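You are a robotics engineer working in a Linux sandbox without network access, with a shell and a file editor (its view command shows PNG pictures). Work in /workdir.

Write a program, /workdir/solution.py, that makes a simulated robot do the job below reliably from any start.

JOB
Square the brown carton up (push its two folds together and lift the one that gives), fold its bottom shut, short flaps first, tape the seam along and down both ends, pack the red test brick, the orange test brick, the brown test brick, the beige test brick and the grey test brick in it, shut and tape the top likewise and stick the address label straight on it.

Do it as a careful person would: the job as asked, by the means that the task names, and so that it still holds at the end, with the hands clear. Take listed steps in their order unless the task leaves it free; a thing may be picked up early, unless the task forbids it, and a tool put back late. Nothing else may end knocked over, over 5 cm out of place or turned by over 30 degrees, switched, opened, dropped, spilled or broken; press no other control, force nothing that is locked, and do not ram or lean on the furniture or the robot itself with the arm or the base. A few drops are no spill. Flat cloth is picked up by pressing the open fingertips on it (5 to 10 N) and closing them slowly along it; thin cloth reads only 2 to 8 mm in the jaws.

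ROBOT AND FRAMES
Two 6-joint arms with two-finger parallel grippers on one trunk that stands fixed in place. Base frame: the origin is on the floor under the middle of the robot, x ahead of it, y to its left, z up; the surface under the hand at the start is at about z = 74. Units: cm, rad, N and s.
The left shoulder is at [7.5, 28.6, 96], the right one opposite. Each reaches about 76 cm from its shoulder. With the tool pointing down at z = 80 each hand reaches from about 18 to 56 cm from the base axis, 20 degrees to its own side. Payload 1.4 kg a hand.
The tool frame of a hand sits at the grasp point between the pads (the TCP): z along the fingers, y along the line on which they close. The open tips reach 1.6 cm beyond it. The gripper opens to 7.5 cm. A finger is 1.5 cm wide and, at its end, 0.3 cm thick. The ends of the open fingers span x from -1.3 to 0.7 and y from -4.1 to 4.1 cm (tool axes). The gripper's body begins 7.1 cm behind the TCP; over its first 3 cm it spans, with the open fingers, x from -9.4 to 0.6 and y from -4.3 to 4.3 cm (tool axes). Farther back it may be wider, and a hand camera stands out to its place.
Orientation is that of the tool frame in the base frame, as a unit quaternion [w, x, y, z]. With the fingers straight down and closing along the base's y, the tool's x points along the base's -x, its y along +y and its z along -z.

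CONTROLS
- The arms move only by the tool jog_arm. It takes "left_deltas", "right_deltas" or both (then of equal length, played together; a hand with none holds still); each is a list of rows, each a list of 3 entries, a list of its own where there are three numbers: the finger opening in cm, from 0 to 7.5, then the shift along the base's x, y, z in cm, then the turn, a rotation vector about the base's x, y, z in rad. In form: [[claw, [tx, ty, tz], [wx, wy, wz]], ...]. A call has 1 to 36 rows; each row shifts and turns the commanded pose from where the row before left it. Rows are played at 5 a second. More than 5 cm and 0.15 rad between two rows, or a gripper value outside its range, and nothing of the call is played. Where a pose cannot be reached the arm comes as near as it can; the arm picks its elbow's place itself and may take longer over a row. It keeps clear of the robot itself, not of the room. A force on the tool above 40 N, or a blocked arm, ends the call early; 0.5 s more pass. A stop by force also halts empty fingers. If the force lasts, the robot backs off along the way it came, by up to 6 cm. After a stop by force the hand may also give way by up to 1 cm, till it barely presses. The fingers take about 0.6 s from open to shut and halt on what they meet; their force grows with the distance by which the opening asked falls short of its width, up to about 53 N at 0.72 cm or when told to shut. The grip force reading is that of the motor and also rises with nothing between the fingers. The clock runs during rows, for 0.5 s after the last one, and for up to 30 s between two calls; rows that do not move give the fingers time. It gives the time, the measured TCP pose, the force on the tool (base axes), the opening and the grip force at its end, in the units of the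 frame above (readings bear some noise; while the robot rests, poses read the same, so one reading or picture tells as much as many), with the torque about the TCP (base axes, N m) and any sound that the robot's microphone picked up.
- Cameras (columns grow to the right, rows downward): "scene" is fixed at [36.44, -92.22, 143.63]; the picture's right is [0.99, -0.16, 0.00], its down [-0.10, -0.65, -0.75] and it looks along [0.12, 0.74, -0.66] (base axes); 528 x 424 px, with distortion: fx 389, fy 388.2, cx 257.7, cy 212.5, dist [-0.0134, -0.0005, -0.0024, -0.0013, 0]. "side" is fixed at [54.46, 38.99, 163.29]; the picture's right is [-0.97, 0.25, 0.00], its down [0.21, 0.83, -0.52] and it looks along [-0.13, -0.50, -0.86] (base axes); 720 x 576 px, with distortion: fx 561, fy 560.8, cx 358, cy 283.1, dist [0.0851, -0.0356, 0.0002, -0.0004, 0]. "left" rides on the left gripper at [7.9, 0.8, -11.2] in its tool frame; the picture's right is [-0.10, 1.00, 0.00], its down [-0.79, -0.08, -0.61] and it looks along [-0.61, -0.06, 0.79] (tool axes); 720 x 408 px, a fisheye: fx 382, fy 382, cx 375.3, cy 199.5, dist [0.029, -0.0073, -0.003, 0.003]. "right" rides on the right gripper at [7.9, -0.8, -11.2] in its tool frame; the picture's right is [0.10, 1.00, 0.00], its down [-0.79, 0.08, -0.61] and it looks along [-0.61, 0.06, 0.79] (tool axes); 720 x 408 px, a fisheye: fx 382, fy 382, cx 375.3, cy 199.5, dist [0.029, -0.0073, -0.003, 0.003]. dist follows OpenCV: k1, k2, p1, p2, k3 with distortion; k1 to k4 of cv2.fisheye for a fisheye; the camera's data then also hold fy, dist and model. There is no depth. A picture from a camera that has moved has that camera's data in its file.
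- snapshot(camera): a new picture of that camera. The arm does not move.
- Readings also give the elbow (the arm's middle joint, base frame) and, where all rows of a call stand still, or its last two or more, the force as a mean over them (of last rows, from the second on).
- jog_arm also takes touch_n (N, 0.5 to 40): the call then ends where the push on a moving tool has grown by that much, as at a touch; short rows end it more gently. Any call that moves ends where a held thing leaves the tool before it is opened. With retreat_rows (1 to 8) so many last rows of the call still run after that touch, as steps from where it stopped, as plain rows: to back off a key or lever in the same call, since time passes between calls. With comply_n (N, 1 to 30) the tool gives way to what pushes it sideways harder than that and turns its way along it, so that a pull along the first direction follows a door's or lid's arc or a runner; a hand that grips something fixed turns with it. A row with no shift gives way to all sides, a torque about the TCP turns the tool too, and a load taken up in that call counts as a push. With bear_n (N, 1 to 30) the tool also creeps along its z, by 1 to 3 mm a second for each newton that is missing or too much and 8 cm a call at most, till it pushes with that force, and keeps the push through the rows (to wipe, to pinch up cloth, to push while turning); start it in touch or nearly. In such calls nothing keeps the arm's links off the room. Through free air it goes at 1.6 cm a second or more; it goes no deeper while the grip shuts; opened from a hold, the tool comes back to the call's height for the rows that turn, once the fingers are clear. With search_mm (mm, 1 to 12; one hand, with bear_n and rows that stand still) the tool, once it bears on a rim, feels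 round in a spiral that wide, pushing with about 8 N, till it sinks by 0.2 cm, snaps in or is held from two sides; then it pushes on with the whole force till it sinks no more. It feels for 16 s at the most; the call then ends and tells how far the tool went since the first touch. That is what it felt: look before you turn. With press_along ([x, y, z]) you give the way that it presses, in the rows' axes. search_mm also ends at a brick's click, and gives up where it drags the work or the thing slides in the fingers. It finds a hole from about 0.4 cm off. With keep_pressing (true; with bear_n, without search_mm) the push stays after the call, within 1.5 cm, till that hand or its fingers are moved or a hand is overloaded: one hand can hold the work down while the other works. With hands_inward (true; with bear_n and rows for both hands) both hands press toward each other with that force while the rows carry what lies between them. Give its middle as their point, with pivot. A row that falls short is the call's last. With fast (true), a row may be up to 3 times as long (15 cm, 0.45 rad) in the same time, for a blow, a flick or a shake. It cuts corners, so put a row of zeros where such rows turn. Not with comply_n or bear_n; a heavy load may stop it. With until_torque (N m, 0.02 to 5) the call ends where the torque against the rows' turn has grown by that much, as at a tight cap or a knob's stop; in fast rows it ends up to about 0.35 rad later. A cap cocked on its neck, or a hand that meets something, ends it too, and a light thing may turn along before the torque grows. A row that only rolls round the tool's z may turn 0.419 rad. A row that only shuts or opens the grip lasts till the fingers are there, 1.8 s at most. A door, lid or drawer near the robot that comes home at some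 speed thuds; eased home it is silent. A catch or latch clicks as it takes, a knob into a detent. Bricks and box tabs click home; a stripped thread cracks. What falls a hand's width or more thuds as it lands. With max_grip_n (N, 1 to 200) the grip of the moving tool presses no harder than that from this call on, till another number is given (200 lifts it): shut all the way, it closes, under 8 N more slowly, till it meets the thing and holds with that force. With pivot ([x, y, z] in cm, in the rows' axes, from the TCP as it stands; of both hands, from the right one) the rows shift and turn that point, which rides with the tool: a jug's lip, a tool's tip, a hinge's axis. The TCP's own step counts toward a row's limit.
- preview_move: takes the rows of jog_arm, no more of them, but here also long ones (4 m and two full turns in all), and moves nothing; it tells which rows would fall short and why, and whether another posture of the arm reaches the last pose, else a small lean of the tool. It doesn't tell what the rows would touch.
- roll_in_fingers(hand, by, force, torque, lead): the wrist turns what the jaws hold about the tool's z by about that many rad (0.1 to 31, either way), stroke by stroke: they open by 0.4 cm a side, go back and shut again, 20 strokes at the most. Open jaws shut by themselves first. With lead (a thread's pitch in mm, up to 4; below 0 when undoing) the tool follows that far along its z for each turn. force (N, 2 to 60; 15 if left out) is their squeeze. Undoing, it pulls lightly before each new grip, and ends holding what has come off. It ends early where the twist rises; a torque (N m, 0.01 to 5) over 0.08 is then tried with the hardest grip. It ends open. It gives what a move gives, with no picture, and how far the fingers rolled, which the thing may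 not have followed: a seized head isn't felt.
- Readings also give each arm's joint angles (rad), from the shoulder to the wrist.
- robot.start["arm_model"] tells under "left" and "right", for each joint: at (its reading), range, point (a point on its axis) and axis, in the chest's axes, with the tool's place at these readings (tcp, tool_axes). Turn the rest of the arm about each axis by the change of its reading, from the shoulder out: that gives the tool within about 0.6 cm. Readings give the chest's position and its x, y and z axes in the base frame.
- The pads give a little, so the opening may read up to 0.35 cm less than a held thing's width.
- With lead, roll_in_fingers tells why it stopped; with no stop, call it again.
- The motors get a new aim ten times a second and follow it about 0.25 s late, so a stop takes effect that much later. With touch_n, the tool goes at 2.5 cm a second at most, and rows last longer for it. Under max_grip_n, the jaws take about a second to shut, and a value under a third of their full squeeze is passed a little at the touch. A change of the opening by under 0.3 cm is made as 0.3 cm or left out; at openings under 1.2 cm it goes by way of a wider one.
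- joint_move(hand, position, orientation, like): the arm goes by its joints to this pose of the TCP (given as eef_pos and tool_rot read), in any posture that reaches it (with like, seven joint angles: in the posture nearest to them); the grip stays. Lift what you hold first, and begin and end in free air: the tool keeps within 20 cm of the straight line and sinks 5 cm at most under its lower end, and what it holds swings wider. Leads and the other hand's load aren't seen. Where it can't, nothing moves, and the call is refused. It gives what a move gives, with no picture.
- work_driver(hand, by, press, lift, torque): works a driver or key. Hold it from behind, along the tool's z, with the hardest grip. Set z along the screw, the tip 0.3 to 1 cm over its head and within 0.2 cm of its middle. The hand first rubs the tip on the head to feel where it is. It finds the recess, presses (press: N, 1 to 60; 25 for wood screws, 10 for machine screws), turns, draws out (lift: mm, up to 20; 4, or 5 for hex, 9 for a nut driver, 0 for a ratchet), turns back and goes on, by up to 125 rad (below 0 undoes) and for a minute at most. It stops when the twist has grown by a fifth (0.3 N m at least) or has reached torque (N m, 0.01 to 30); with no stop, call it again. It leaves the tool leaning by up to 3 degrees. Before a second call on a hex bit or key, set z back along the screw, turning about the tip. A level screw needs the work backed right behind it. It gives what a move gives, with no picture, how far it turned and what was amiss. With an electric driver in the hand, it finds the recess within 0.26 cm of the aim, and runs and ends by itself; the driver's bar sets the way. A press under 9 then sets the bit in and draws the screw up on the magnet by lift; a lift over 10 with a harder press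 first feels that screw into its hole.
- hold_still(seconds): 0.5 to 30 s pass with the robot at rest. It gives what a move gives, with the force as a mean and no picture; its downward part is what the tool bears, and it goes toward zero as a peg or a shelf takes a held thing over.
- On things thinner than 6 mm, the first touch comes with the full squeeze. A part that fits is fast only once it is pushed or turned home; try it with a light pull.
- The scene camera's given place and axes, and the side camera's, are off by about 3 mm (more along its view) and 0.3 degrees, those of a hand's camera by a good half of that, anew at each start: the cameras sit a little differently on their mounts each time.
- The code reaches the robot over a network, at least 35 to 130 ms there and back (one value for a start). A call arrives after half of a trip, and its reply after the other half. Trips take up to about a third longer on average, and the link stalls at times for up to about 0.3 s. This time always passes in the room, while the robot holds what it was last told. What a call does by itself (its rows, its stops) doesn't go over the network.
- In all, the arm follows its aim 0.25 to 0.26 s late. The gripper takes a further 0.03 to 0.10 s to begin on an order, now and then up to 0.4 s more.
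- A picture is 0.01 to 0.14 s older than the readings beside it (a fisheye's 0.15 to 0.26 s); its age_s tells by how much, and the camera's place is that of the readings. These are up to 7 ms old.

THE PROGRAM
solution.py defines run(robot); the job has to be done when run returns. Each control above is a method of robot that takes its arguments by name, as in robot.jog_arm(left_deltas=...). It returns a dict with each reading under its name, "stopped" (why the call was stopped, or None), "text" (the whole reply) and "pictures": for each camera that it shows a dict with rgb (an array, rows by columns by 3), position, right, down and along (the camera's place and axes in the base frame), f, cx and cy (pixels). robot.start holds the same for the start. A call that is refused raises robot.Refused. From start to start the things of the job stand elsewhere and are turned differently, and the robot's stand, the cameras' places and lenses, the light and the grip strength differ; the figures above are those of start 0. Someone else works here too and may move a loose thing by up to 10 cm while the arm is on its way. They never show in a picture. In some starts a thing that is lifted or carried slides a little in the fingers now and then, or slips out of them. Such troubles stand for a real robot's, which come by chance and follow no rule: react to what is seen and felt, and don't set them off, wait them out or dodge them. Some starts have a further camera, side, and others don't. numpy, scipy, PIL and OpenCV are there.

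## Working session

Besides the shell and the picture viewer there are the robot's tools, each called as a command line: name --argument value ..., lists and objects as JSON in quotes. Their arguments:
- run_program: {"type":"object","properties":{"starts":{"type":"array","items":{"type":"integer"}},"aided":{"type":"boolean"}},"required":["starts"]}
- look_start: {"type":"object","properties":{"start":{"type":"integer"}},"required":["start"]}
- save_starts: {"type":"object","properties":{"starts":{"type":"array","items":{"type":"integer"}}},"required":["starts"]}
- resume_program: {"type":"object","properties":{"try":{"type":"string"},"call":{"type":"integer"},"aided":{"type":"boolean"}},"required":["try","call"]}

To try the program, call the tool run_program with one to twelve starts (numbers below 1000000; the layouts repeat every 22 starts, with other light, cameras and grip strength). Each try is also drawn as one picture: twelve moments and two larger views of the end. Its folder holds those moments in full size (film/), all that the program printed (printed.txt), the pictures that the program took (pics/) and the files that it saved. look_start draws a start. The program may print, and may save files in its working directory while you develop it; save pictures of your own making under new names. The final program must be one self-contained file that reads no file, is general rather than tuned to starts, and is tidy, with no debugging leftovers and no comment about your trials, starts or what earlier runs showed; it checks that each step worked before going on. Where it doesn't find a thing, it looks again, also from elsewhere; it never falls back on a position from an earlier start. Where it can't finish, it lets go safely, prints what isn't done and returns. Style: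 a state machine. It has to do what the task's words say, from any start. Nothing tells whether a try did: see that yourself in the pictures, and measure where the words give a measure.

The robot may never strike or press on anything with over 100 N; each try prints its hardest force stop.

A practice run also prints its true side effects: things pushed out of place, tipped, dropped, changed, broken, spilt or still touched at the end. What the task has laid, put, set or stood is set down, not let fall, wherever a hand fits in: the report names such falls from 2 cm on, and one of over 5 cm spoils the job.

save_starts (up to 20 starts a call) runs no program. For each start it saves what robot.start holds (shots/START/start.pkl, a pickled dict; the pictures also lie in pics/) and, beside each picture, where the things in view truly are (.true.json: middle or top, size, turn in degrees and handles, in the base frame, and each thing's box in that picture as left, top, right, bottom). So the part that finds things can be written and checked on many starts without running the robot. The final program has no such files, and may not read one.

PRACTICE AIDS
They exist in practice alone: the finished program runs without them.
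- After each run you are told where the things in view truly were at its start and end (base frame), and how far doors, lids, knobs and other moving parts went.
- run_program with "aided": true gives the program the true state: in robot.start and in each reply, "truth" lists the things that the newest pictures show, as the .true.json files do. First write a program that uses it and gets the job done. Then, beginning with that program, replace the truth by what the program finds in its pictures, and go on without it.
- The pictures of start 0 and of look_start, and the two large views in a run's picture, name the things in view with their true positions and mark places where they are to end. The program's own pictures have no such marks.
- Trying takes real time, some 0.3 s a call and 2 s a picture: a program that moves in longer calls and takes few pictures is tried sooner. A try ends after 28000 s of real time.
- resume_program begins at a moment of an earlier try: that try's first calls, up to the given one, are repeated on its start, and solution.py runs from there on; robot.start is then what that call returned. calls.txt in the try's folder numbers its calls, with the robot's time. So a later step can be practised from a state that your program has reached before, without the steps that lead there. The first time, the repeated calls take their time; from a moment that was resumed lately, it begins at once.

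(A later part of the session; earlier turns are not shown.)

```bash
cd /workdir && cat src/a_base.py src/c_clear.py src/c_shapes.py
```

```text
import itertools
import math
import re
from collections import Counter
from functools import lru_cache, partial

import cv2
import numpy as np
from scipy.optimize import least_squares
from scipy.spatial.transform import Rotation

X, Y, Z = np.eye(3)
HANDS = ("left", "right")
OPEN = 7.5
TABLE = 74.0
TIP = np.array([0, 0, 1.6])


def vec(*v):
    return np.array(v, float)


def unit(v):
    v = np.asarray(v, float)
    return v / np.linalg.norm(v)


def from_rotvec(v):
    return cv2.Rodrigues(np.array(v, float))[0]


def rotvec(R):
    return Rotation.from_matrix(R).as_rotvec()


def turn(axis, degrees):
    """Rotation matrix about an axis."""
    return from_rotvec(unit(axis) * math.radians(degrees))


def frame(z, x_hint):
    """Tool axes with the fingers along z and the camera's side towards x_hint."""
    z = unit(z)
    x = unit(np.asarray(x_hint, float) - z * np.dot(x_hint, z))
    return np.column_stack([x, np.cross(z, x), z])


def wrap(degrees, period=360.0):
    return (degrees + period / 2) % period - period / 2


class Pose:
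    """A place and axes; a * b chains two poses, a(points) maps points."""

    def __init__(self, p=(0, 0, 0), R=None):
        self.p = np.array(p, float)
        self.R = np.eye(3) if R is None else np.array(R, float)

    def __mul__(self, other):
        return Pose(self.p + self.R @ other.p, self.R @ other.R)

    def __call__(self, points):
        return np.asarray(points, float) @ self.R.T + self.p

    def inv(self):
        return Pose(-self.R.T @ self.p, self.R.T)

    def shifted(self, d):
        return Pose(self.p + np.asarray(d, float), self.R)

    def turned(self, R, about=None):
        about = self.p if about is None else np.asarray(about, float)
        return Pose(about + R @ (self.p - about), R @ self.R)

    def towards(self, other, t):
        return Pose(self.p + t * (other.p - self.p), from_rotvec(t * rotvec(other.R @ self.R.T)) @ self.R)

    def gap(self, other):
        """Distance in cm and angle in degrees to another pose."""
        return np.linalg.norm(other.p - self.p), math.degrees(np.linalg.norm(rotvec(other.R @ self.R.T)))


class Arm:
    """The six joints of one arm in closed form; the left arm mirrors the right."""

    LIMITS = np.array([[-148, 173], [-88, 118], [14, 175], [-88, 88], [2, 178], [-118, 118]], float)
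    RESERVE = np.array([[3, -3], [3, -3], [12, -3], [3, -3], [3, -3], [3, -3]], float)
    SPRINGS = np.radians([8000, 8000, 8000, 1000, 1000, 1000])  # N cm per degree
    UPPER, FORE, FORE_TILT, WRIST, HAND, OFFSET = 26.4, 25.22, 13.76, 7.4, 16.63, 4.4

    def __init__(self, hand, error=np.zeros(9)):
        self.sign = 1 if hand == "right" else -1
        self.calibrate(error)

    def calibrate(self, error):
        """error holds the degrees by which each joint stands beyond its reading, then the tool's shift in mid reach."""
        self.offsets = np.array(error[:6], float)
        self.limits = self.LIMITS + self.offsets[:, None]
        self.base = vec(6, -30 * self.sign, 96)
        middle = Pose((38, -18 * self.sign, 85), frame(-Z, -X))
        self.base = self.base + middle.p + error[6:9] - self.chain(self.solve(middle)[0] + self.offsets)[0].p

    def solve(self, pose):
        """Joint angles in degrees for a pose, and the reach left over in cm."""
        x, _, z = pose.R.T
        wrist = pose.p - self.OFFSET * x - self.HAND * z - self.base
        out = unit(vec(wrist[0], wrist[1], 0))
        pitch = math.atan2(-z[2], z @ out)
        yaw = math.asin(np.clip(z @ np.cross(Z, out), -1, 1))
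        under = -math.sin(pitch) * out - math.cos(pitch) * Z
        roll = math.atan2(np.cross(under, x) @ z, under @ x)
        r, h = wrist @ out - 2 - self.WRIST * math.cos(pitch), wrist[2] + self.WRIST * math.sin(pitch)
        span = math.hypot(r, h)
        bend = math.acos(np.clip((span ** 2 - self.UPPER ** 2 - self.FORE ** 2) / (2 * self.UPPER * self.FORE), -1, 1))
        lean = math.atan2(r, h) - math.atan2(self.FORE * math.sin(bend), self.UPPER + self.FORE * math.cos(bend))
        swing, lean, bend, pitch, yaw, roll = np.degrees([math.atan2(out[1], out[0]), lean, bend, pitch, yaw, roll])
        elbow = bend + self.FORE_TILT
        q = vec(self.sign * swing, lean, elbow, wrap(pitch - lean - elbow + 90), 90 - self.sign * yaw, self.sign * roll)
        return q, self.UPPER + self.FORE - span

    def chain(self, q):
        """The tool's pose at these joint angles, with each joint's axis and a point on it."""
        s = self.sign
        R, at = turn(Z, s * q[0]), self.base
        axes, points = [s * Z], [at]
        links = [(2 * X, Y, q[1]), (self.UPPER * Z, Y, q[2] - 90),
                 (self.FORE * (turn(Y, -self.FORE_TILT) @ X), Y, q[3]),
                 (self.WRIST * X, -s * Z, q[4] - 90), (0 * X, s * X, q[5])]
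        for link, axis, angle in links:
            at = at + R @ link
            axes.append(R @ axis)
            points.append(at)
            R = R @ turn(axis, angle)
        tool = Pose(at, R) * Pose((self.HAND, 0, -self.OFFSET), frame(X, -Z))
        return tool, np.array(axes), np.array(points)

    def lean(self, pose, force, at=None):
        """The command under which the soft arm rests at a pose while it exerts a force at a point."""
        q, _ = self.solve(pose)
        tool, axes, points = self.chain(q)
        at = pose(TIP) if at is None else at
        bent = self.chain(q + np.cross(axes, at - points) @ force / self.SPRINGS)[0]
        return bent * tool.inv() * pose

    def nearest(self, pose):
        """The pose itself if it is within reach, else one that keeps its fingertips and gives up some of its turn."""
        low, high = (self.limits + self.RESERVE).T
        q, spare = self.solve(pose)
        if spare > 0 and (low <= q).all() and (q <= high).all():
            return pose

        def miss(angles):
            tool = self.chain(angles)[0]
            return np.r_[tool(TIP) - pose(TIP), 4 * rotvec(tool.R @ pose.R.T)]

        return self.chain(least_squares(miss, np.clip(q, low + 0.1, high - 0.1), bounds=(low, high), max_nfev=25).x)[0]

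    def swing(self, start, end):
        """The poses, one a row, on the way from one pose to another with every joint turning evenly."""
        a, b = (self.solve(self.nearest(pose))[0] for pose in (start, end))
        count = max(1, math.ceil(np.abs(b - a).max() / 6))
        return [self.chain(a + (i + 1) / count * (b - a))[0] for i in range(count)]

    def margin(self, *poses):
        """Degrees to the nearest joint limit over these poses; a cm of spare reach counts as ten."""
        worst = np.inf
        for pose in poses:
            q, spare = self.solve(pose)
            worst = min(worst, (q - self.limits[:, 0]).min(), (self.limits[:, 1] - q).min(), 10 * spare)
        return worst


ARMS = {hand: Arm(hand) for hand in HANDS}  # as they truly are, once calibrated
NOMINAL = {hand: Arm(hand) for hand in HANDS}  # as the robot takes them to be


def tip(R, point):
    """The tool pose with these axes whose fingertips are at a point."""
    return Pose(np.asarray(point, float) - R @ TIP, R)


def heading(azimuth, dip, camera=-Z):
    """Tool axes with the fingers pointing along an azimuth and so many degrees below the horizon."""
    return frame(turn(Z, azimuth) @ turn(Y, dip) @ X, camera)


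def plumb(ahead, left):
    """Tool axes with the camera to the left and the fingers pointing down, swung ahead and left by so many degrees."""
    return turn(Y, -ahead) @ turn(X, left) @ frame(-Z, Y)


def level(point, yaw):
    return Pose(point, turn(Z, yaw))


def yaw_of(pose):
    return math.degrees(math.atan2(pose.R[1, 0], pose.R[0, 0]))


def nudge(step):
    """A small pose from a shift in cm and a rotation vector in degrees."""
    return Pose(step[:3], from_rotvec(np.radians(step[3:6])))


class Block:
    """An upright or tilted box that the hands keep clear of."""

    def __init__(self, pose, size):
        self.pose, self.half = pose, np.asarray(size, float) / 2

    def distance(self, points):
        q = np.abs(self.pose.inv()(points)) - self.half
        return np.linalg.norm(np.maximum(q, 0), axis=-1) + np.minimum(q.max(-1), 0)


def blocks_of(parts):
    """A block round each of a thing's parts."""
    return [Block(pose * Pose((prism.corners.min(0) + prism.corners.max(0)) / 2), np.ptp(prism.corners, axis=0)) for pose, prism in parts]


@lru_cache(maxsize=64)
def finger_balls(opening):
    """Spheres (x, y, z, radius) in the tool frame that fill the two wedge-shaped fingers."""
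    balls = []
    for t in np.linspace(0, 1, 9):
        r = 0.15 + 1.2 * t
        for x in np.linspace(0.7 - r, -1.3 - 8.1 * t + r, 2 + int(4 * t)):
            balls += [(x, side * (opening / 2 + r), 1.45 - 8.4 * t, r) for side in (1, -1)]
    return np.array(balls)


def arm_balls(hand, pose, opening):
    """Spheres in the base frame that fill the fingers, the hand, its camera, the wrist and the forearm."""
    arm = ARMS[hand]
    own = [(x, y, -8.6, 1.6) for x in (-7.9, -5.6, -3.2, -0.9) for y in (-2.8, 0, 2.8)]
    own += [(-4.4, 0, z, 3.1) for z in (-11.5, -14)]
    own += [(x, -0.1 * arm.sign * x, -11.8, 0.7) for x in np.linspace(0, 7, 6)] + [(8.6, -0.8 * arm.sign, -12.1, 2.0)]
    balls = np.vstack([finger_balls(opening), own])
    balls[:, :3] = pose(balls[:, :3])
    _, axes, at = arm.chain(arm.solve(pose)[0])
    up, fore = -arm.sign * axes[4], unit(turn(axes[2], arm.FORE_TILT) @ (at[3] - at[2]))
    rest = [(*at[4], 3.6), (*(at[4] + 4 * up), 3.4), (*(at[4] + 7.5 * up), 3.0), (*at[3], 4.0)]
    rest += [(*(at[3] - t * fore), 3.2) for t in np.linspace(4, 24, 6)]
    rest += [(*(at[1] + t * (at[2] - at[1])), 4.2) for t in np.linspace(0, 1, 7)]
    return np.vstack([balls, rest])


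def clearance(balls, blocks):
    """The least gap between spheres and blocks."""
    return min(((block.distance(balls[:, :3]) - balls[:, 3]).min() for block in blocks), default=np.inf)


def apart(balls, others):
    """The least gap between two sets of spheres."""
    return (np.linalg.norm(balls[:, None, :3] - others[:, :3], axis=2) - balls[:, 3:] - others[:, 3]).min()


PLATE = Block(Pose((3.5, 0, 87)), (27, 88, 5))  # the arms' own mounting plate


def ease(hand, *poses):
    """The least margin, in degrees, to the arm's limits; a cm of room to the robot's own body counts as five."""
    worst = ARMS[hand].margin(*poses)
    for pose in poses:
        balls = arm_balls(hand, pose, 3)
        worst = min(worst, 5 * min(apart(balls[:-13], balls[-7:]), clearance(balls[:-7], [PLATE]) - 1))
    return worst


# Colours as the logarithms of red over green and green over blue, lit and shaded, with the range of the
# logarithm of brightness. All are taken relative to the table, which cancels the light and the camera's cast.
COLOURS = {
    "card": ((0.29, 0.39), (0.36, 0.50), (-1.0, 0.6)),
    "red": ((0.70, 0.22), (0.95, 0.29), (-1.4, 0.1)),
    "orange": ((0.58, 0.52), (0.69, 0.74), (-1.2, 0.3)),
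    "brown": ((0.33, 0.25), (0.45, 0.35), (-1.4, -0.1)),
    "beige": ((0.22, 0.39), (0.26, 0.48), (-0.7, 0.6)),
    "grey": ((0.11, 0.09), (0.10, 0.07), (-0.9, 0.3)),
    "white": ((0.06, 0.04), (0.14, 0.12), (0.35, 1.2)),
    "plastic": ((0.75, 0.05), (1.25, 0.25), (-1.0, 0.5)),
    "tape": ((0.38, 0.55), (0.62, 1.00), (-1.0, 0.5)),
    "hole": (None, None, (-9, -0.8)),
}


def likeness(features, colour):
    """From 0 to 1: how well pixels (brightness and two colour ratios) match a colour."""
    lit, shaded, (dark, bright) = COLOURS[colour]
    miss = (np.maximum(dark - features[..., 0], 0) + np.maximum(features[..., 0] - bright, 0)) ** 2 / 0.2 ** 2
    if lit:
        span, off = np.float32(shaded) - np.float32(lit), features[..., 1:] - np.float32(lit)
        off = off - np.clip(off @ span / (span @ span), 0, 1)[..., None] * span
        miss = miss + (off ** 2).sum(-1) / (0.045 + 0.1 * math.hypot(*lit)) ** 2
    return np.exp(-0.5 * miss ** 1.5)


class Prism:
    """A convex outline, counter-clockwise in the x-y plane, drawn out along z; it keeps points along its edges."""

    def __init__(self, outline, low, high, colour, spacing=0.8):
        outline = np.array(outline, float)
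        n = len(outline)
        sides = np.roll(outline, -1, 0) - outline
        normals = np.array([unit((dy, -dx, 0)) for dx, dy in sides])
        self.normals = np.vstack([normals, -Z, Z])
        self.offsets = np.r_[(normals[:, :2] * outline).sum(1), -low, high]
        self.corners = np.array([(*p, z) for z in (low, high) for p in outline])
        self.colour = colour
        edges = [(i + k * n, (i + 1) % n + k * n, i, n + k) for i in range(n) for k in (0, 1)]
        edges += [(i, i + n, i, (i - 1) % n) for i in range(n) if high - low > spacing]
        marks = []
        for a, b, *faces in edges:
            a, b = self.corners[a], self.corners[b]
            count = max(1, round(np.linalg.norm(b - a) / spacing))
            marks += [(*(a + (k + 0.5) / count * (b - a)), *unit(b - a), *faces) for k in range(count)]
        marks = np.array(marks)
        self.points, self.ways, self.faces = marks[:, :3], marks[:, 3:6], marks[:, 6:].astype(int)

    def contour(self, eye):
        """The edge points on the outline as seen from a place, and the way out across it at each."""
        front = (self.normals @ eye > self.offsets)[self.faces]
        keep = front[:, 0] != front[:, 1]
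        points = self.points[keep]
        out = np.cross(self.ways[keep], points - eye)
        out *= np.sign((out * self.normals[self.faces[keep]].sum(1)).sum(1))[:, None]
        return points, out / np.maximum(np.linalg.norm(out, axis=1), 1e-9)[:, None]

    def hit(self, eye, points):
        """At what fraction of the way from the eye to each point the ray enters; infinite where it misses."""
        rates = (points - eye) @ self.normals.T
        at = (self.offsets - self.normals @ eye) / np.where(np.abs(rates) < 1e-9, 1e-9, rates)
        enter, leave = np.where(rates < 0, at, 0).max(1), np.where(rates < 0, np.inf, at).min(1)
        return np.where(enter < leave, enter, np.inf)


def slab(xs, ys, zs, colour, spacing=0.8):
    return Prism([(xs[0], ys[0]), (xs[1], ys[0]), (xs[1], ys[1]), (xs[0], ys[1])], *zs, colour, spacing)


def disc(x, y, radius, zs, colour, sides=24):
    angles = np.linspace(0, 2 * np.pi, sides, endpoint=False)
    return Prism(np.c_[x + radius * np.cos(angles), y + radius * np.sin(angles)], *zs, colour, 1.5)


# The carton's frame lies in the middle of its upper opening: x across the seam and away from the robot, y along it.
LENGTH, WIDTH, WALL, FLAP, BOARD = 24.7, 17.7, 10.1, 8.6, 0.35
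SHORT, LONG = 12.2, 8.7  # from the middle to the hinges of the short and the long flaps
SKIN = (-BOARD / 2, BOARD / 2)
WALLS = (slab(SKIN, (-12.2, 12.2), (-WALL, 0), "card", 1.0), slab(SKIN, (-8.7, 8.7), (0.3 - WALL, -0.3), "card", 1.0))
FLAPS = (slab(SKIN, (-11.9, 11.9), (0, FLAP), "card", 1.0), slab(SKIN, (-8.2, 8.2), (0, FLAP), "card", 1.0))
SPREAD, SHUT = (0, 0, 0, 0), (90, 90, 90, 90)


def carton(pose, upper, lower, angle=90):
    """The carton's panels; its flaps' angles go far, left, near, right, and angle is that between its walls."""
    across = 17 * (turn(Z, angle) @ -Y)
    near_left, near_right = vec(-8.5, 12, 0), vec(-8.5, -12, 0)
    corners = (near_right + across, near_left + across, near_left, near_right)
    parts = []
    for i in range(4):
        a, b = corners[i], corners[(i + 1) % 4]
        out = unit(np.cross(b - a, Z))
        wall = pose * Pose((a + b) / 2 + BOARD / 2 * out, frame(Z, out))
        sunk = BOARD * (i % 2)
        parts += [(wall, WALLS[i % 2]), (wall * Pose(-sunk * Z, turn(Y, -upper[i])), FLAPS[i % 2]),
                  (wall * Pose((sunk - WALL) * Z, turn(Y, 180 + lower[i])), FLAPS[i % 2])]
    return parts


LYING = Pose((-WALL / 2, 0, WIDTH / 2), turn(Y, -90))  # the carton's frame above the middle of the wall it lies on

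BRICK = vec(9.0, 4.2, 3.2)
BRICK_COLOURS = ("red", "orange", "brown", "beige", "grey")
BRICK_BODIES = {c: slab(*np.outer(BRICK, (-0.5, 0.5)), c, 0.6) for c in BRICK_COLOURS}
BRICK_HOLES = [disc(x, 0, 0.7, (1.58, 1.62), "hole", 10) for x in (-2.6, 0, 2.6)]


def brick(pose, colour):
    return [(pose, part) for part in (BRICK_BODIES[colour], *BRICK_HOLES)]


# The gun's frame lies in its roller: x from the handle towards the roller, y towards the roll.
ROLLER, ROLL, BALANCE = 1.2, vec(-10.45, 5.9, 0), vec(-12, 5, 0)
HANDLE = [(a * x, a * y) for a in (1, -1) for x, y in ((1.05, -1.3), (1.05, 1.3), (0.75, 1.6), (-0.75, 1.6))]
GUN = [(Pose((0, 3.2, 0), frame(X, Y)), Prism(HANDLE, -29.2, -16.6, "plastic")),
       (Pose(ROLL), disc(0, 0, 5.33, (-2.4, 2.5), "tape")), (Pose(ROLL), disc(0, 0, 3.6, (2.5, 2.55), "plastic")),
       (Pose(), disc(0, 0, ROLLER, (2.5, 2.6), "hole", 12))]

LABEL = slab((-5.7, 5.7), (-3.8, 3.8), (-0.02, 0.02), "white")
LABEL_HEIGHT, FEEDER = 7.5, vec(11.8, 12, 7.5)


def gun_lying(x, y, yaw):
    """The gun on its side with the middle of its roll at a place on the table."""
    return level((x, y, TABLE + 2.9), yaw) * Pose(-ROLL)


def on_table(numbers, height=0.0):
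    return level((*numbers[:2], TABLE + height), numbers[2])


def flat_shape(numbers):
    return carton(on_table(numbers) * LYING, SPREAD, SPREAD, 2)


def tube_shape(numbers):
    """The carton lying with both ends open; the fourth number is the angle between its walls."""
    return carton(on_table(numbers) * LYING, SPREAD, SPREAD, numbers[3])


def rim(taped, numbers):
    """The frame of the standing carton, which rests on its taped bottom or else on the edges of its open flaps."""
    return on_table(numbers, WALL + (BOARD if taped else FLAP))


def standing_shape(taped, numbers):
    """After the place and the angle between the walls come the angles of the upper flaps."""
    return carton(rim(taped, numbers) * Pose((0, 8.5 * math.cos(math.radians(numbers[3])), 0)), numbers[4:], SHUT if taped else SPREAD, numbers[3])


def brick_shape(colour, numbers):
    return brick(on_table(numbers, BRICK[2] / 2), colour)


def gun_shape(numbers):
    return [(gun_lying(*numbers) * pose, part) for pose, part in GUN]


def label_shape(numbers):
    return [(on_table(numbers, LABEL_HEIGHT), LABEL)]
```

```bash
cd /workdir && cat src/e_job.py src/f_gun.py src/g_square.py
```

```text
class Setback(Exception):
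    """A step did not work out; the state named, or else the same one, is to be tried next."""

    def __init__(self, reason, state=None):
        super().__init__(reason)
        self.state = state


def other(hand):
    return HANDS[hand == "left"]


def body_points(parts):
    """Spheres of no size along the edges of a thing's parts."""
    points = np.vstack([pose(prism.points[::2]) for pose, prism in parts])
    return np.c_[points, np.zeros(len(points))]


VIEWS = (  # poses of the left and the right hand from which their cameras cover the table
    (Pose((33, 24, 100), heading(-5, 72)), Pose((33, -52, 100), heading(-15, 75))),
    (Pose((42, 28, 98), frame((0.2, -0.2, -1), Y)), Pose((44, -28, 98), frame((0.25, 0, -1), Y))),
    (Pose((42, 6, 98), frame((0.3, 0, -1), (-0.5, -1, 0))), Pose((38, -44, 97), heading(55, 62))),
    (Pose((40, 10, 97), heading(-72, 52)), Pose((28, -36, 97), heading(10, 52))),
)


REST = {"left": Pose((34, 20, 108), heading(-40, 40)), "right": Pose((28, -52, 108), heading(10, 40))}
ROOM = [Block(Pose((55, -20, TABLE - 5)), (66, 200, 10)), Block(Pose((83, 0, 90)), (20, 80, 40))]  # the table, the instruction card


class Bench:
    """What is known about the things on the table, and the ways of finding them."""

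    def __init__(self, robot):
        self.robot, self.rig = robot, Rig(robot)
        self.eyes = Eyes(robot, self.rig)
        self.carton = self.gun = self.label = self.gun_grip = None
        self.bricks, self.upright = {}, False
        self.visits, self.failures, self.tries, self.broken_off = Counter(), Counter(), 0, None
        self.loads = {hand: [] for hand in HANDS}  # the parts of what each hand holds, in its own frame

    def find_bricks(self, shots):
        for colour in BRICK_COLOURS:
            if colour not in self.bricks:
                spots = self.eyes.spots(colour, shots, (22, 78, -25, 52), TABLE + 2.5, 4, 3)
                guesses = [Thing(partial(brick_shape, colour), (*spot, 0)) for spot in spots]
                found = self.eyes.best(guesses, shots, 3, 90, 0.75, self.carton.parts())
                if found and found.sure(20 * math.sqrt(len(shots))):
                    self.bricks[colour] = found

    def find_gun(self, shots, spin=60):
        spots = self.eyes.spots("plastic", shots, (28, 85, -92, -20), TABLE + 5.5, 5, 3)
        found = self.eyes.best([Thing(gun_shape, (*spot, 15)) for spot in spots], shots, 2.25, spin, 0.75, self.carton.parts())
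        return found if found and found.sure(40) else None

    def find_label(self, shots):
        spots = self.eyes.spots("white", shots, (46, 76, -15, 35), TABLE + LABEL_HEIGHT, 6, 4)
        found = self.eyes.best([Thing(label_shape, (*spot, 0)) for spot in spots], shots, 3, 50, 0.75)
        return found if found and found.sure(60, 0.7) else None

    def survey(self):
        """Looks at the table from several sides, finds everything and calibrates the arms on it."""
        rig, eyes = self.rig, self.eyes
        shots = [eyes.develop(name, picture) for name, picture in rig.last.get("pictures", {}).items() if name in eyes.errors]
        self.bricks = {}
        for left, right in VIEWS:
            lower = -2.0 * self.tries * Z
            rig.glide(left=left.shifted(lower), right=right.shifted(lower))
            rig.wait(0.5)
            shots += eyes.shoot("scene", *HANDS)
        fixed = [shot for shot in shots if shot.name not in HANDS]
        self.carton = eyes.best([Thing(flat_shape, (45, -17, 10))], fixed[-2:], 21, 32, 1.5)
        if not self.carton.sure(60):
            raise Setback("the carton was not found")
        self.find_bricks(fixed[:4])
        self.gun = self.find_gun(fixed[-2:])
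        if not eyes.calibrate([t for t in (self.carton, self.gun, *self.bricks.values()) if t], shots):
            raise Setback("the hands' cameras could not be matched with the table")
        self.bricks = {colour: thing for colour, thing in self.bricks.items() if thing.sure(150, 0.65)}
        self.find_bricks(shots)
        self.gun = self.gun if self.gun and self.gun.sure(150) else self.find_gun(shots)
        self.label = self.find_label(shots)
        if not self.gun or not self.label or len(self.bricks) < len(BRICK_COLOURS):
            raise Setback("not everything was found")
        self.gun_home = self.gun.numbers.copy()

    def obstacles(self, *but):
        """Blocks for the bricks on the table and the label feeder."""
        blocks = [Block(on_table(t.numbers, BRICK[2] / 2), BRICK) for colour, t in self.bricks.items() if colour not in but]
        return blocks + [Block(on_table(self.label.numbers, FEEDER[2] / 2) * Pose(2.6 * X), FEEDER)]

    def surroundings(self):
        """Blocks for all that a hand has to keep clear of."""
        gun = [] if self.gun_grip else blocks_of(self.gun.parts()[:2] + self.gun.parts()[3:])
        return ROOM + self.obstacles() + gun + blocks_of(self.carton.parts())

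    def balls(self, hand, pose, claw=None):
        """Spheres that fill an arm and what it holds."""
        balls = arm_balls(hand, pose, self.rig.claw[hand] if claw is None else claw)
        if self.loads[hand]:
            balls = np.vstack([balls, body_points([(pose * place, prism) for place, prism in self.loads[hand]])])
        return balls

    def travel(self, hand, goal, claw=None):
        """Takes a hand to a pose by the plainest route that keeps clear of the things and of the other arm."""
        rig, blocks, start = self.rig, self.surroundings(), self.rig.aim[hand]
        claw = rig.claw[hand] if claw is None else claw
        others = self.balls(other(hand), rig.aim[other(hand)])

        @lru_cache(maxsize=None)
        def room(a, b):
            poses = ARMS[hand].swing(a, b)
            sweep = [self.balls(hand, pose, claw) for pose in poses]
            return min(clearance(np.vstack(sweep), blocks), min(apart(balls, others) for balls in sweep[::-2]) - 2, ease(hand, *poses[::-2]) / 5 + 1)

        leaving, arriving = ([[], [end.shifted(6 * Z)], [end.shifted(13 * Z)], [(end * Pose(-7 * Z)).shifted(4 * Z)]] for end in (start, goal))
        routes = [a + via + b + [goal] for via in ([], [REST[hand]]) for a in leaving for b in arriving]
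        enough, best = min(2.5, room(goal, goal) - 0.2), (-np.inf, None)
        for route in sorted(routes, key=len):
            gap = min(room(a, b) for a, b in zip([start] + route, route))
            if gap > best[0] + 0.2:
                best = (gap, route)
            if gap >= enough:
                break
        self.note("travel %s %.1f via %d" % (hand, best[0], len(best[1]) - 1), quiet=best[0] >= 1.5)
        if not rig.glide(claws={hand: claw}, **{hand: best[1]}) and rig.aim[hand].gap(ARMS[hand].nearest(goal))[0] > 2:
            raise Setback(f"the {hand} arm did not get through")

    def look(self, thing, *cameras, count=40, others=()):
        """Fits a thing to new pictures from the cameras named, and if they don't show it, from all cameras."""
        shots = self.eyes.shoot(*cameras)
        if self.eyes.refind(thing, shots, count, others):
            return True
        shots += self.eyes.shoot(*(name for name in self.eyes.errors if name not in cameras))
        return self.eyes.refind(thing, shots, count, others)

    def approach(self, hand, thing, hover, claw, cameras=None, others=()):
        """Takes a hand to its pose by a thing, hover(), and follows the thing if it is seen to lie elsewhere."""
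        for _ in range(4):
            pose = hover()
            self.travel(hand, pose, claw)
            self.rig.settle(**{hand: pose})
            if not self.look(thing, *(cameras or [hand]), others=others):
                return False
            distance, angle = pose.gap(hover())
            if distance < 1.5 and angle < 8:
                return True
        return False


GUN_WEIGHT = 5.0
WORK = Pose((-19.3, 3.2, -0.4), frame(turn(Y, -15) @ -Z, X))  # the grip for taping, with the camera towards the roller
CARRY = [Pose((-20.3, 3.2, -0.4), frame(turn(Y, -tilt) @ -Z, -X)) for tilt in (20, 30, 42)]  # grips for moving the gun
PARKING = ((43, -60, 30), (41, -66, 20), (48, -72, 0), (48, -78, -10))  # the first two suit both kinds of grip


class Gun(Bench):
    """Picking the tape gun up and laying it down, always with the right hand."""

    def with_gun(self, gun):
        """The command under which the hand carries the gun at a pose."""
        return ARMS["right"].lean(gun * self.gun_grip, GUN_WEIGHT * Z, gun(BALANCE))

    def holds_gun(self):
        return 1.6 < self.rig.width("right") < 3.4 and self.rig.claw["right"] == 0

    def reach(self, grip, *places):
        """The least margin of the arm's joints for a grip on the gun lying at these places."""
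        return ARMS["right"].margin(*((gun_lying(*place) * grip).shifted(rise * Z) for place in places for rise in (0, 7)))

    def take_gun(self, grip, rise=3.0):
        rig = self.rig

        def hold():
            return gun_lying(*self.gun.numbers) * grip

        if not self.approach("right", self.gun, lambda: hold().shifted(7 * Z), 6):
            raise Setback("the tape gun was not where it had been", "seek_gun")
        rig.move(right=[hold().shifted(3.5 * Z), hold()], speed=1.5, rest=2)
        rig.grip("right", 0)
        self.gun_grip, lying = grip, gun_lying(*self.gun.numbers)
        self.loads["right"] = [(grip.inv() * pose, prism) for pose, prism in GUN]
        if self.holds_gun():
            rig.move(right=[self.with_gun(lying), self.with_gun(lying.shifted(rise * Z))], speed=1)
        self.check_gun()

    def check_gun(self):
        if not self.holds_gun():
            self.rig.grip("right", 6)
            self.gun_grip, self.loads["right"] = None, []
            self.rig.move(right=self.rig.aim["right"].shifted(8 * Z))
            raise Setback("the tape gun is not in the hand", "seek_gun")

    def lay_gun(self, place):
        rig, lying = self.rig, gun_lying(*place)
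        self.travel("right", self.with_gun(lying.shifted(3 * Z)))
        self.check_gun()
        rig.settle(right=lying.shifted(3 * Z) * self.gun_grip)
        rig.move(right=[self.with_gun(lying.shifted(0.3 * Z)), lying * self.gun_grip], speed=0.7, rest=2)
        rig.grip("right", 6)
        self.gun_grip, self.loads["right"] = None, []
        rig.move(right=rig.aim["right"].shifted(7 * Z), speed=2, rest=2)
        self.gun.numbers = vec(*place)
        if not self.look(self.gun, "right"):
            raise Setback("the tape gun is not where it was laid", "seek_gun")

    def move_gun(self, place):
        self.take_gun(max(CARRY, key=lambda grip: min(self.reach(grip, self.gun.numbers, place), 20)))
        self.lay_gun(place)


SEAM = 28  # the carton's turn at the work place, at which both hands reach all along its seam
VIEW_CARTON = {"left": Pose((37, 4, 105), heading(-75, 42)), "right": Pose((30, -50, 103), heading(30, 46))}
FOLD_LIMIT = 135


def standing(upright, place, flaps):
    return Thing(partial(standing_shape, upright), (*place, 90 if upright else 85, *flaps), (1 if upright else 8, 15, 15, 15, 15), hinges=[4, 5, 6, 7])


def at_left_fold(place, gap=0.0, height=0.0, push=0.0, down=0.0, tilt=27):
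    """The command that sets the closed left fingertips on the table by the flat carton's left fold."""
    R = turn(X, -tilt) @ turn(Y, -15) @ frame(-Z, -X)
    return ARMS["left"].lean(place * tip(R, (-1, 12.3 + gap, height)), place.R @ vec(0, -push, -down))


def at_right_fold(place, claw, angle, push=0.0, down=0.0, gap=0.0, rise=0.0):
    """The command that holds the right fold at an angle: against the closed fingers, or between the open ones."""
    R = turn(X, 14 if claw else -3) @ turn(Y, -32) @ frame(-Z, -X)
    point = vec(-1, -12.2 - gap - (0 if claw else 0.4), rise - np.interp(angle, (2, 10, 30), (0.3, 0.6, 1.5))) + 17 * (turn(X, -angle) @ -Y)
    return ARMS["right"].lean(place * tip(R, point + claw / 2 * R[:, 1]), place.R @ vec(0, push, -down), place(point))


class Squaring(Gun):
    """From the flat carton to one that stands square and bottom up at the work place."""

    def squaring_room(self, numbers):
        """Above 0 where the carton can be squared up, and 1 or more where there is room and reach to spare."""
        place = on_table(numbers)
        folded = body_points(tube_shape((*numbers[:3], FOLD_LIMIT)))
        hand = arm_balls("left", at_left_fold(place, gap=1.5), 0)
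        room = clearance(np.vstack([folded, hand]), self.obstacles())
        reach = min(ARMS["left"].margin(at_left_fold(place, 1, push=15, down=10)),
                    ARMS["right"].margin(*(at_right_fold(place, *state) for state in ((0, 10, 21), (OPEN, 30, 0, 0, 1), (OPEN, 80, 0, 0, 2, 6)))))
        return min((room - 1.5) / 2.5, (reach - 3) / 14, (place((0, 12, 0))[0] - 35.5) / 2.5)

    def squaring_place(self):
        """The nearest good place for squaring the carton up, at the turn that it has."""
        x, y, yaw = self.carton.numbers[:3]
        if self.squaring_room((x, y, yaw)) > 0.3:
            return vec(x, y, yaw)
        return max((vec(a, b, yaw) for a in range(38, 52, 2) for b in range(-38, -12, 2)),
                   key=lambda p: min(self.squaring_room(p), 1) - 0.01 * math.hypot(p[0] - x, p[1] - y) - 0.025 * max(46 - p[0], 0))

    def work_place(self):
        """Where the carton stands while it is folded, taped and packed."""
        for y in range(-26, -38, -1):
            if clearance(body_points(carton(level((44.5, y, TABLE + WALL), SEAM), SPREAD, SHUT)), self.obstacles()) > 4.5:
                break
        return vec(44.5, y, SEAM)

    def clear_gun(self):
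        """Moves the gun out of the way of the carton and the hands."""
        room = Block(on_table(self.squaring_place()) * Pose(-11 * Y), (29, 46, 40))
        lying = Block(on_table(self.carton.numbers) * Pose(-8.5 * Y), (28, 43, 40))
        self.move_gun(next((p for p in PARKING if clearance(body_points(gun_shape(p)), [room, lying]) > 0.5), PARKING[-1]))

    def slide_carton(self):
        """Slides the flat carton under the open fingertips of the right hand to where it can be squared up."""
        rig, arm, goal = self.rig, ARMS["right"], self.squaring_place()
        if np.allclose(goal, self.carton.numbers[:3]):
            return
        self.carton = Thing(flat_shape, self.carton.numbers[:3])
        tool = tip(heading(0, 62), (0, -8.5, 1.0))
        if not self.approach("right", self.carton, lambda: on_table(self.carton.numbers, 9) * tool, OPEN):
            raise Setback("the carton was not where it had been", "seek_carton")
        start, end = on_table(self.carton.numbers), on_table(goal) * Pose(-1.3 * X)
        routes = [[start, start.shifted(start.R @ vec(back, -right, 0)), end] for back, right in ((0, 0.5), (0, 3), (0, 7), (-4, 3))]

        def room(route):
            steps = [a.towards(b, t) for a, b in zip(route, route[1:]) for t in (0.4, 0.7, 1)]
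            points = np.vstack([body_points(flat_shape((*s.p[:2], yaw_of(s)))) for s in steps])
            return min(clearance(points, self.obstacles() + blocks_of(self.gun.parts())), 1.5)

        route = max(routes, key=room)
        self.note("route %.1f to %s" % (room(route), goal))
        rig.move(right=[(start * tool).shifted(2 * Z), arm.lean(start * tool, -7 * Z)], speed=1.2, rest=2)
        rig.move(right=[arm.lean(b * tool, 4 * unit(b.p - a.p) - 7 * Z) for a, b in zip(route, route[1:])], speed=1.2, rest=3)
        rig.move(right=[rig.pose("right").shifted(-0.5 * Z), (end * tool).shifted(12 * Z)], speed=2, rest=2)
        self.carton.numbers[:3] = goal
        if not self.look(self.carton, "right", "scene"):
            raise Setback("the carton was not seen after sliding it", "seek_carton")
        if self.squaring_room(self.carton.numbers) < min(0, self.squaring_room(goal)) - 0.2 - 0.3 * self.tries:
            raise Setback("the carton did not slide to its place")

    def face_folds(self):
        """Takes the open hands over the two folds of the lying carton and finds it afresh. Gives the angle between its walls."""
        self.carton = tube = Thing(tube_shape, np.r_[self.carton.numbers, 2][:4], (20,), hinges=[3])
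        for _ in range(3):
            place, opened = on_table(tube.numbers), tube.numbers[3]
            ready = {"left": at_left_fold(place, 3 + opened / 20, 9), "right": at_right_fold(place, OPEN, opened + 6, gap=1, rise=7)}
            for hand in HANDS:
                self.travel(hand, ready[hand], OPEN)
            self.rig.settle(**ready)
            if not self.look(tube, *HANDS, count=60):
                break
            if place.gap(on_table(tube.numbers))[0] < 2 and abs(tube.numbers[3] - opened) < 15:
                return tube.numbers[3]
        raise Setback("the carton was not where it had been", "seek_carton")

    def set_left_at_fold(self):
        place = on_table(self.carton.numbers)
        self.rig.move(left=[at_left_fold(place, 1.2, 4), at_left_fold(place, 0.9, 1.5)], claws={"left": 0}, speed=1.2)
        self.rig.move(left=at_left_fold(place, 0.8, down=3), speed=0.4)

    def press_folds(self, claw, *steps, speed=0.8):
        """Each step is the right fold's angle and the forces, inward and downward, on it. Gives the gap between the hands."""
        rig, place, tilt = self.rig, on_table(self.carton.numbers), (27, 22, 32)[self.tries % 3]
        if not rig.move(left=[at_left_fold(place, 0.8, 0, 0.72 * push, 6 + push / 5, tilt) for _, push, _ in steps],
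                        right=[at_right_fold(place * Pose(1.1 * Y), claw, *step) for step in steps], speed=speed, rest=2):
            raise Setback("the hands were stopped at the folds")
        self.note("th %d" % steps[-1][0])
        return (rig.pose("left")(TIP) - rig.pose("right")(TIP)) @ place.R[:, 1]

    def open_carton(self):
        """Pushes the two folds together and lifts the right one, which gives, so far that it does not lie flat again."""
        rig, opened = self.rig, self.face_folds()
        if opened > 16:
            return
        if self.squaring_room(self.carton.numbers) < -0.9 and self.visits["slide_carton"] < 4:
            raise Setback("the carton has been moved", "slide_carton")
        place = on_table(self.carton.numbers)
        self.set_left_at_fold()
        rig.move(right=[at_right_fold(place, 0, opened, gap=1.5, rise=rise) for rise in (4, 1.3)], claws={"right": 0}, speed=1.2)
        rig.move(right=at_right_fold(place, 0, opened, gap=1.2), speed=0.4)
        flat = self.press_folds(0, (opened, 0, 0), (opened, 6, 0), speed=0.6)
        force = 23 if opened < 6 else 12
        self.press_folds(0, (opened + 7, 6, 0), (opened + 8, 9, 0))
        closer = flat - self.press_folds(0, (opened + 10, force, 0), (opened + 13, force, 0), (opened + 16, force - 3, 0), (34, 10, 0), (42, 6, 0), speed=1.5)
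        self.note("closer %.1f" % closer)
        if not 2.5 < closer < 7:
            self.press_folds(0, (opened, 5, 0), (opened, 0, 0))
            raise Setback("the carton did not open")
        self.press_folds(0, (52, 5, 0), (64, 4, 0), (77, 4, 1), speed=1.2)
        self.press_folds(0, (70, 0, 0), (50, 0, 0), (35, 0, 0), speed=1.8)
        rig.move(right=[at_right_fold(place, 0, 30, gap=2.5), at_right_fold(place, 0, 30, gap=2, rise=6)], left=at_left_fold(place, 1.5, 1), speed=2)
        self.carton.numbers[3] = 22

    def square(self):
        """Hooks the right fold and takes it far past square, from where the tube springs back to square."""
        rig, opened = self.rig, self.face_folds()
        if opened < 10:
            raise Setback("the carton lies flat", "open_carton")
        place = on_table(self.carton.numbers)
        self.set_left_at_fold()
        rig.move(right=at_right_fold(place, OPEN, opened, gap=1), speed=1.5)
        steps = ((opened, 2, 0), (35, 3, 0), (45, 5, 0), (60, 5, 0), (70, 5, 2), (80, 4, 6), (90, 4, 10))
        self.press_folds(OPEN, *(step for step in steps if step[0] >= min(opened, 90)))
        place = place * Pose(1.1 * Y)
        rig.move(left=[at_left_fold(place, 2, 3, tilt=35), at_left_fold(place, 4, 7, tilt=35), at_left_fold(place, 13, 13)])
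        rig.move(left=VIEW_CARTON["left"].shifted(10 * Y - 6 * Z), claws={"left": OPEN})
        rig.move(right=[at_right_fold(place, OPEN, a, 2, down) for a, down in ((105, 10), (120, 9), (FOLD_LIMIT, 8))], speed=1, rest=4)
        self.note("over")
        rig.move(right=[at_right_fold(place, OPEN, a, rise=rise) for a, rise in ((128, 1), (112, 2), (98, 2.5), (90, 7))], speed=1.5, rest=4)
        self.carton.numbers[3] = 85
        if not self.look(self.carton, "left", "scene", count=60):
            raise Setback("the carton was not seen after squaring it", "seek_carton")
        self.note("rest %s" % self.carton.numbers)
        if self.carton.numbers[3] < 74:
            raise Setback("the carton does not stay square")

    def tip_up(self, depth, bend):
        """Pinches the upper flap of the lying carton and stands the carton on its far end at the work place.

        depth is how far that end lies from the middle of the walls; the flap ends bent in by bend degrees."""
        rig, landing = self.rig, on_table(self.work_place()) * Pose((2 - WIDTH / 2, 0, 0))

        def path(side, skew, along, dip):
            shear = -8.5 * math.cos(math.radians(self.carton.numbers[3]))
            start, poses = on_table(self.carton.numbers) * Pose((depth, shear, 0)), []
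            for part, angle, bent, lift in ((0, 0, -dip, 0), (0.1, 20, -dip / 2, 2), (0.6, 40, -8, 2.5), (1, 55, -7, 2),
                                            (1, 68, 0.1 * bend, 0.3), (1, 80, 0.6 * bend, -0.6), (1, 90, bend, -0.7)):
                walls = start.towards(landing, part).shifted(lift * Z) * Pose(R=turn(Y, angle)) * Pose((-depth, 0, WIDTH / 2))
                flap = walls * Pose((-WALL / 2, 0, LONG), turn(Y, -bent))
                poses.append(flap * Pose((-6.4, along + shear, 0), turn(Z, skew) @ frame(X, side * Y)))
            level_with_flap = poses[0].shifted((TABLE + WIDTH + 0.2 - poses[0].p[2]) * Z)
            return [level_with_flap * Pose(-5 * Z), level_with_flap, *poses]

        def merit(way):
            side, skew, along, dip = way
            poses = path(*way)
            margin = ARMS["right"].margin(*poses)
            margin = ease("right", *poses[:4]) if margin > 5 else margin
            return min(margin, 11) - abs(skew) / 12 - abs(along) / 3 - dip / 6

        way = max(((side, side * skew, side * along, dip) for side in (1, -1) for skew in (12, 0, -15, -30) for along in (-2, 1.5, 5) for dip in (15, 22, 29)), key=merit)
        self.note("way %d %d %d %d" % way + " %.0f" % ease("right", *path(*way)))
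        if not self.approach("right", self.carton, lambda: path(*way)[0].shifted(4 * Z), OPEN, cameras=("left", "scene")):
            raise Setback("the carton was not where it had been", "seek_carton")
        ahead, inside, grip, *swing = path(*way)
        rig.move(right=[ahead, inside], speed=1.5)
        rig.move(right=grip.shifted(-0.3 * Z), speed=1, claws={"right": 0}, rest=3)
        self.note("pinched %.2f" % rig.width("right"))
        if rig.width("right") < 0.12:
            rig.move(right=ahead, claws={"right": OPEN})
            raise Setback("the flap is not in the fingers")
        rig.move(right=swing, speed=1.2, spin=4, rest=2)
        self.note("stood")
        rig.move(right=rig.pose("right"), speed=0.7)
        rig.grip("right", 5)
        rig.move(right=(swing[-1] * Pose(-5 * Z)).turned(turn(landing.R[:, 1], -15)).shifted(2 * Z), speed=2)

    def stand_up(self):
        self.tip_up(WALL / 2 + FLAP, 16)
        self.carton = standing(False, self.work_place(), SPREAD)
        self.inspect()

    def inspect(self):
        """Finds the standing carton's place and its flaps' angles."""
        for hand in reversed(HANDS):
            self.travel(hand, VIEW_CARTON[hand], OPEN)
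        self.rig.wait(0.5)
        if not self.look(self.carton, "scene", *HANDS, count=100):
            raise Setback("the carton does not stand at the work place", "seek_carton")
        self.note("inspected")
```

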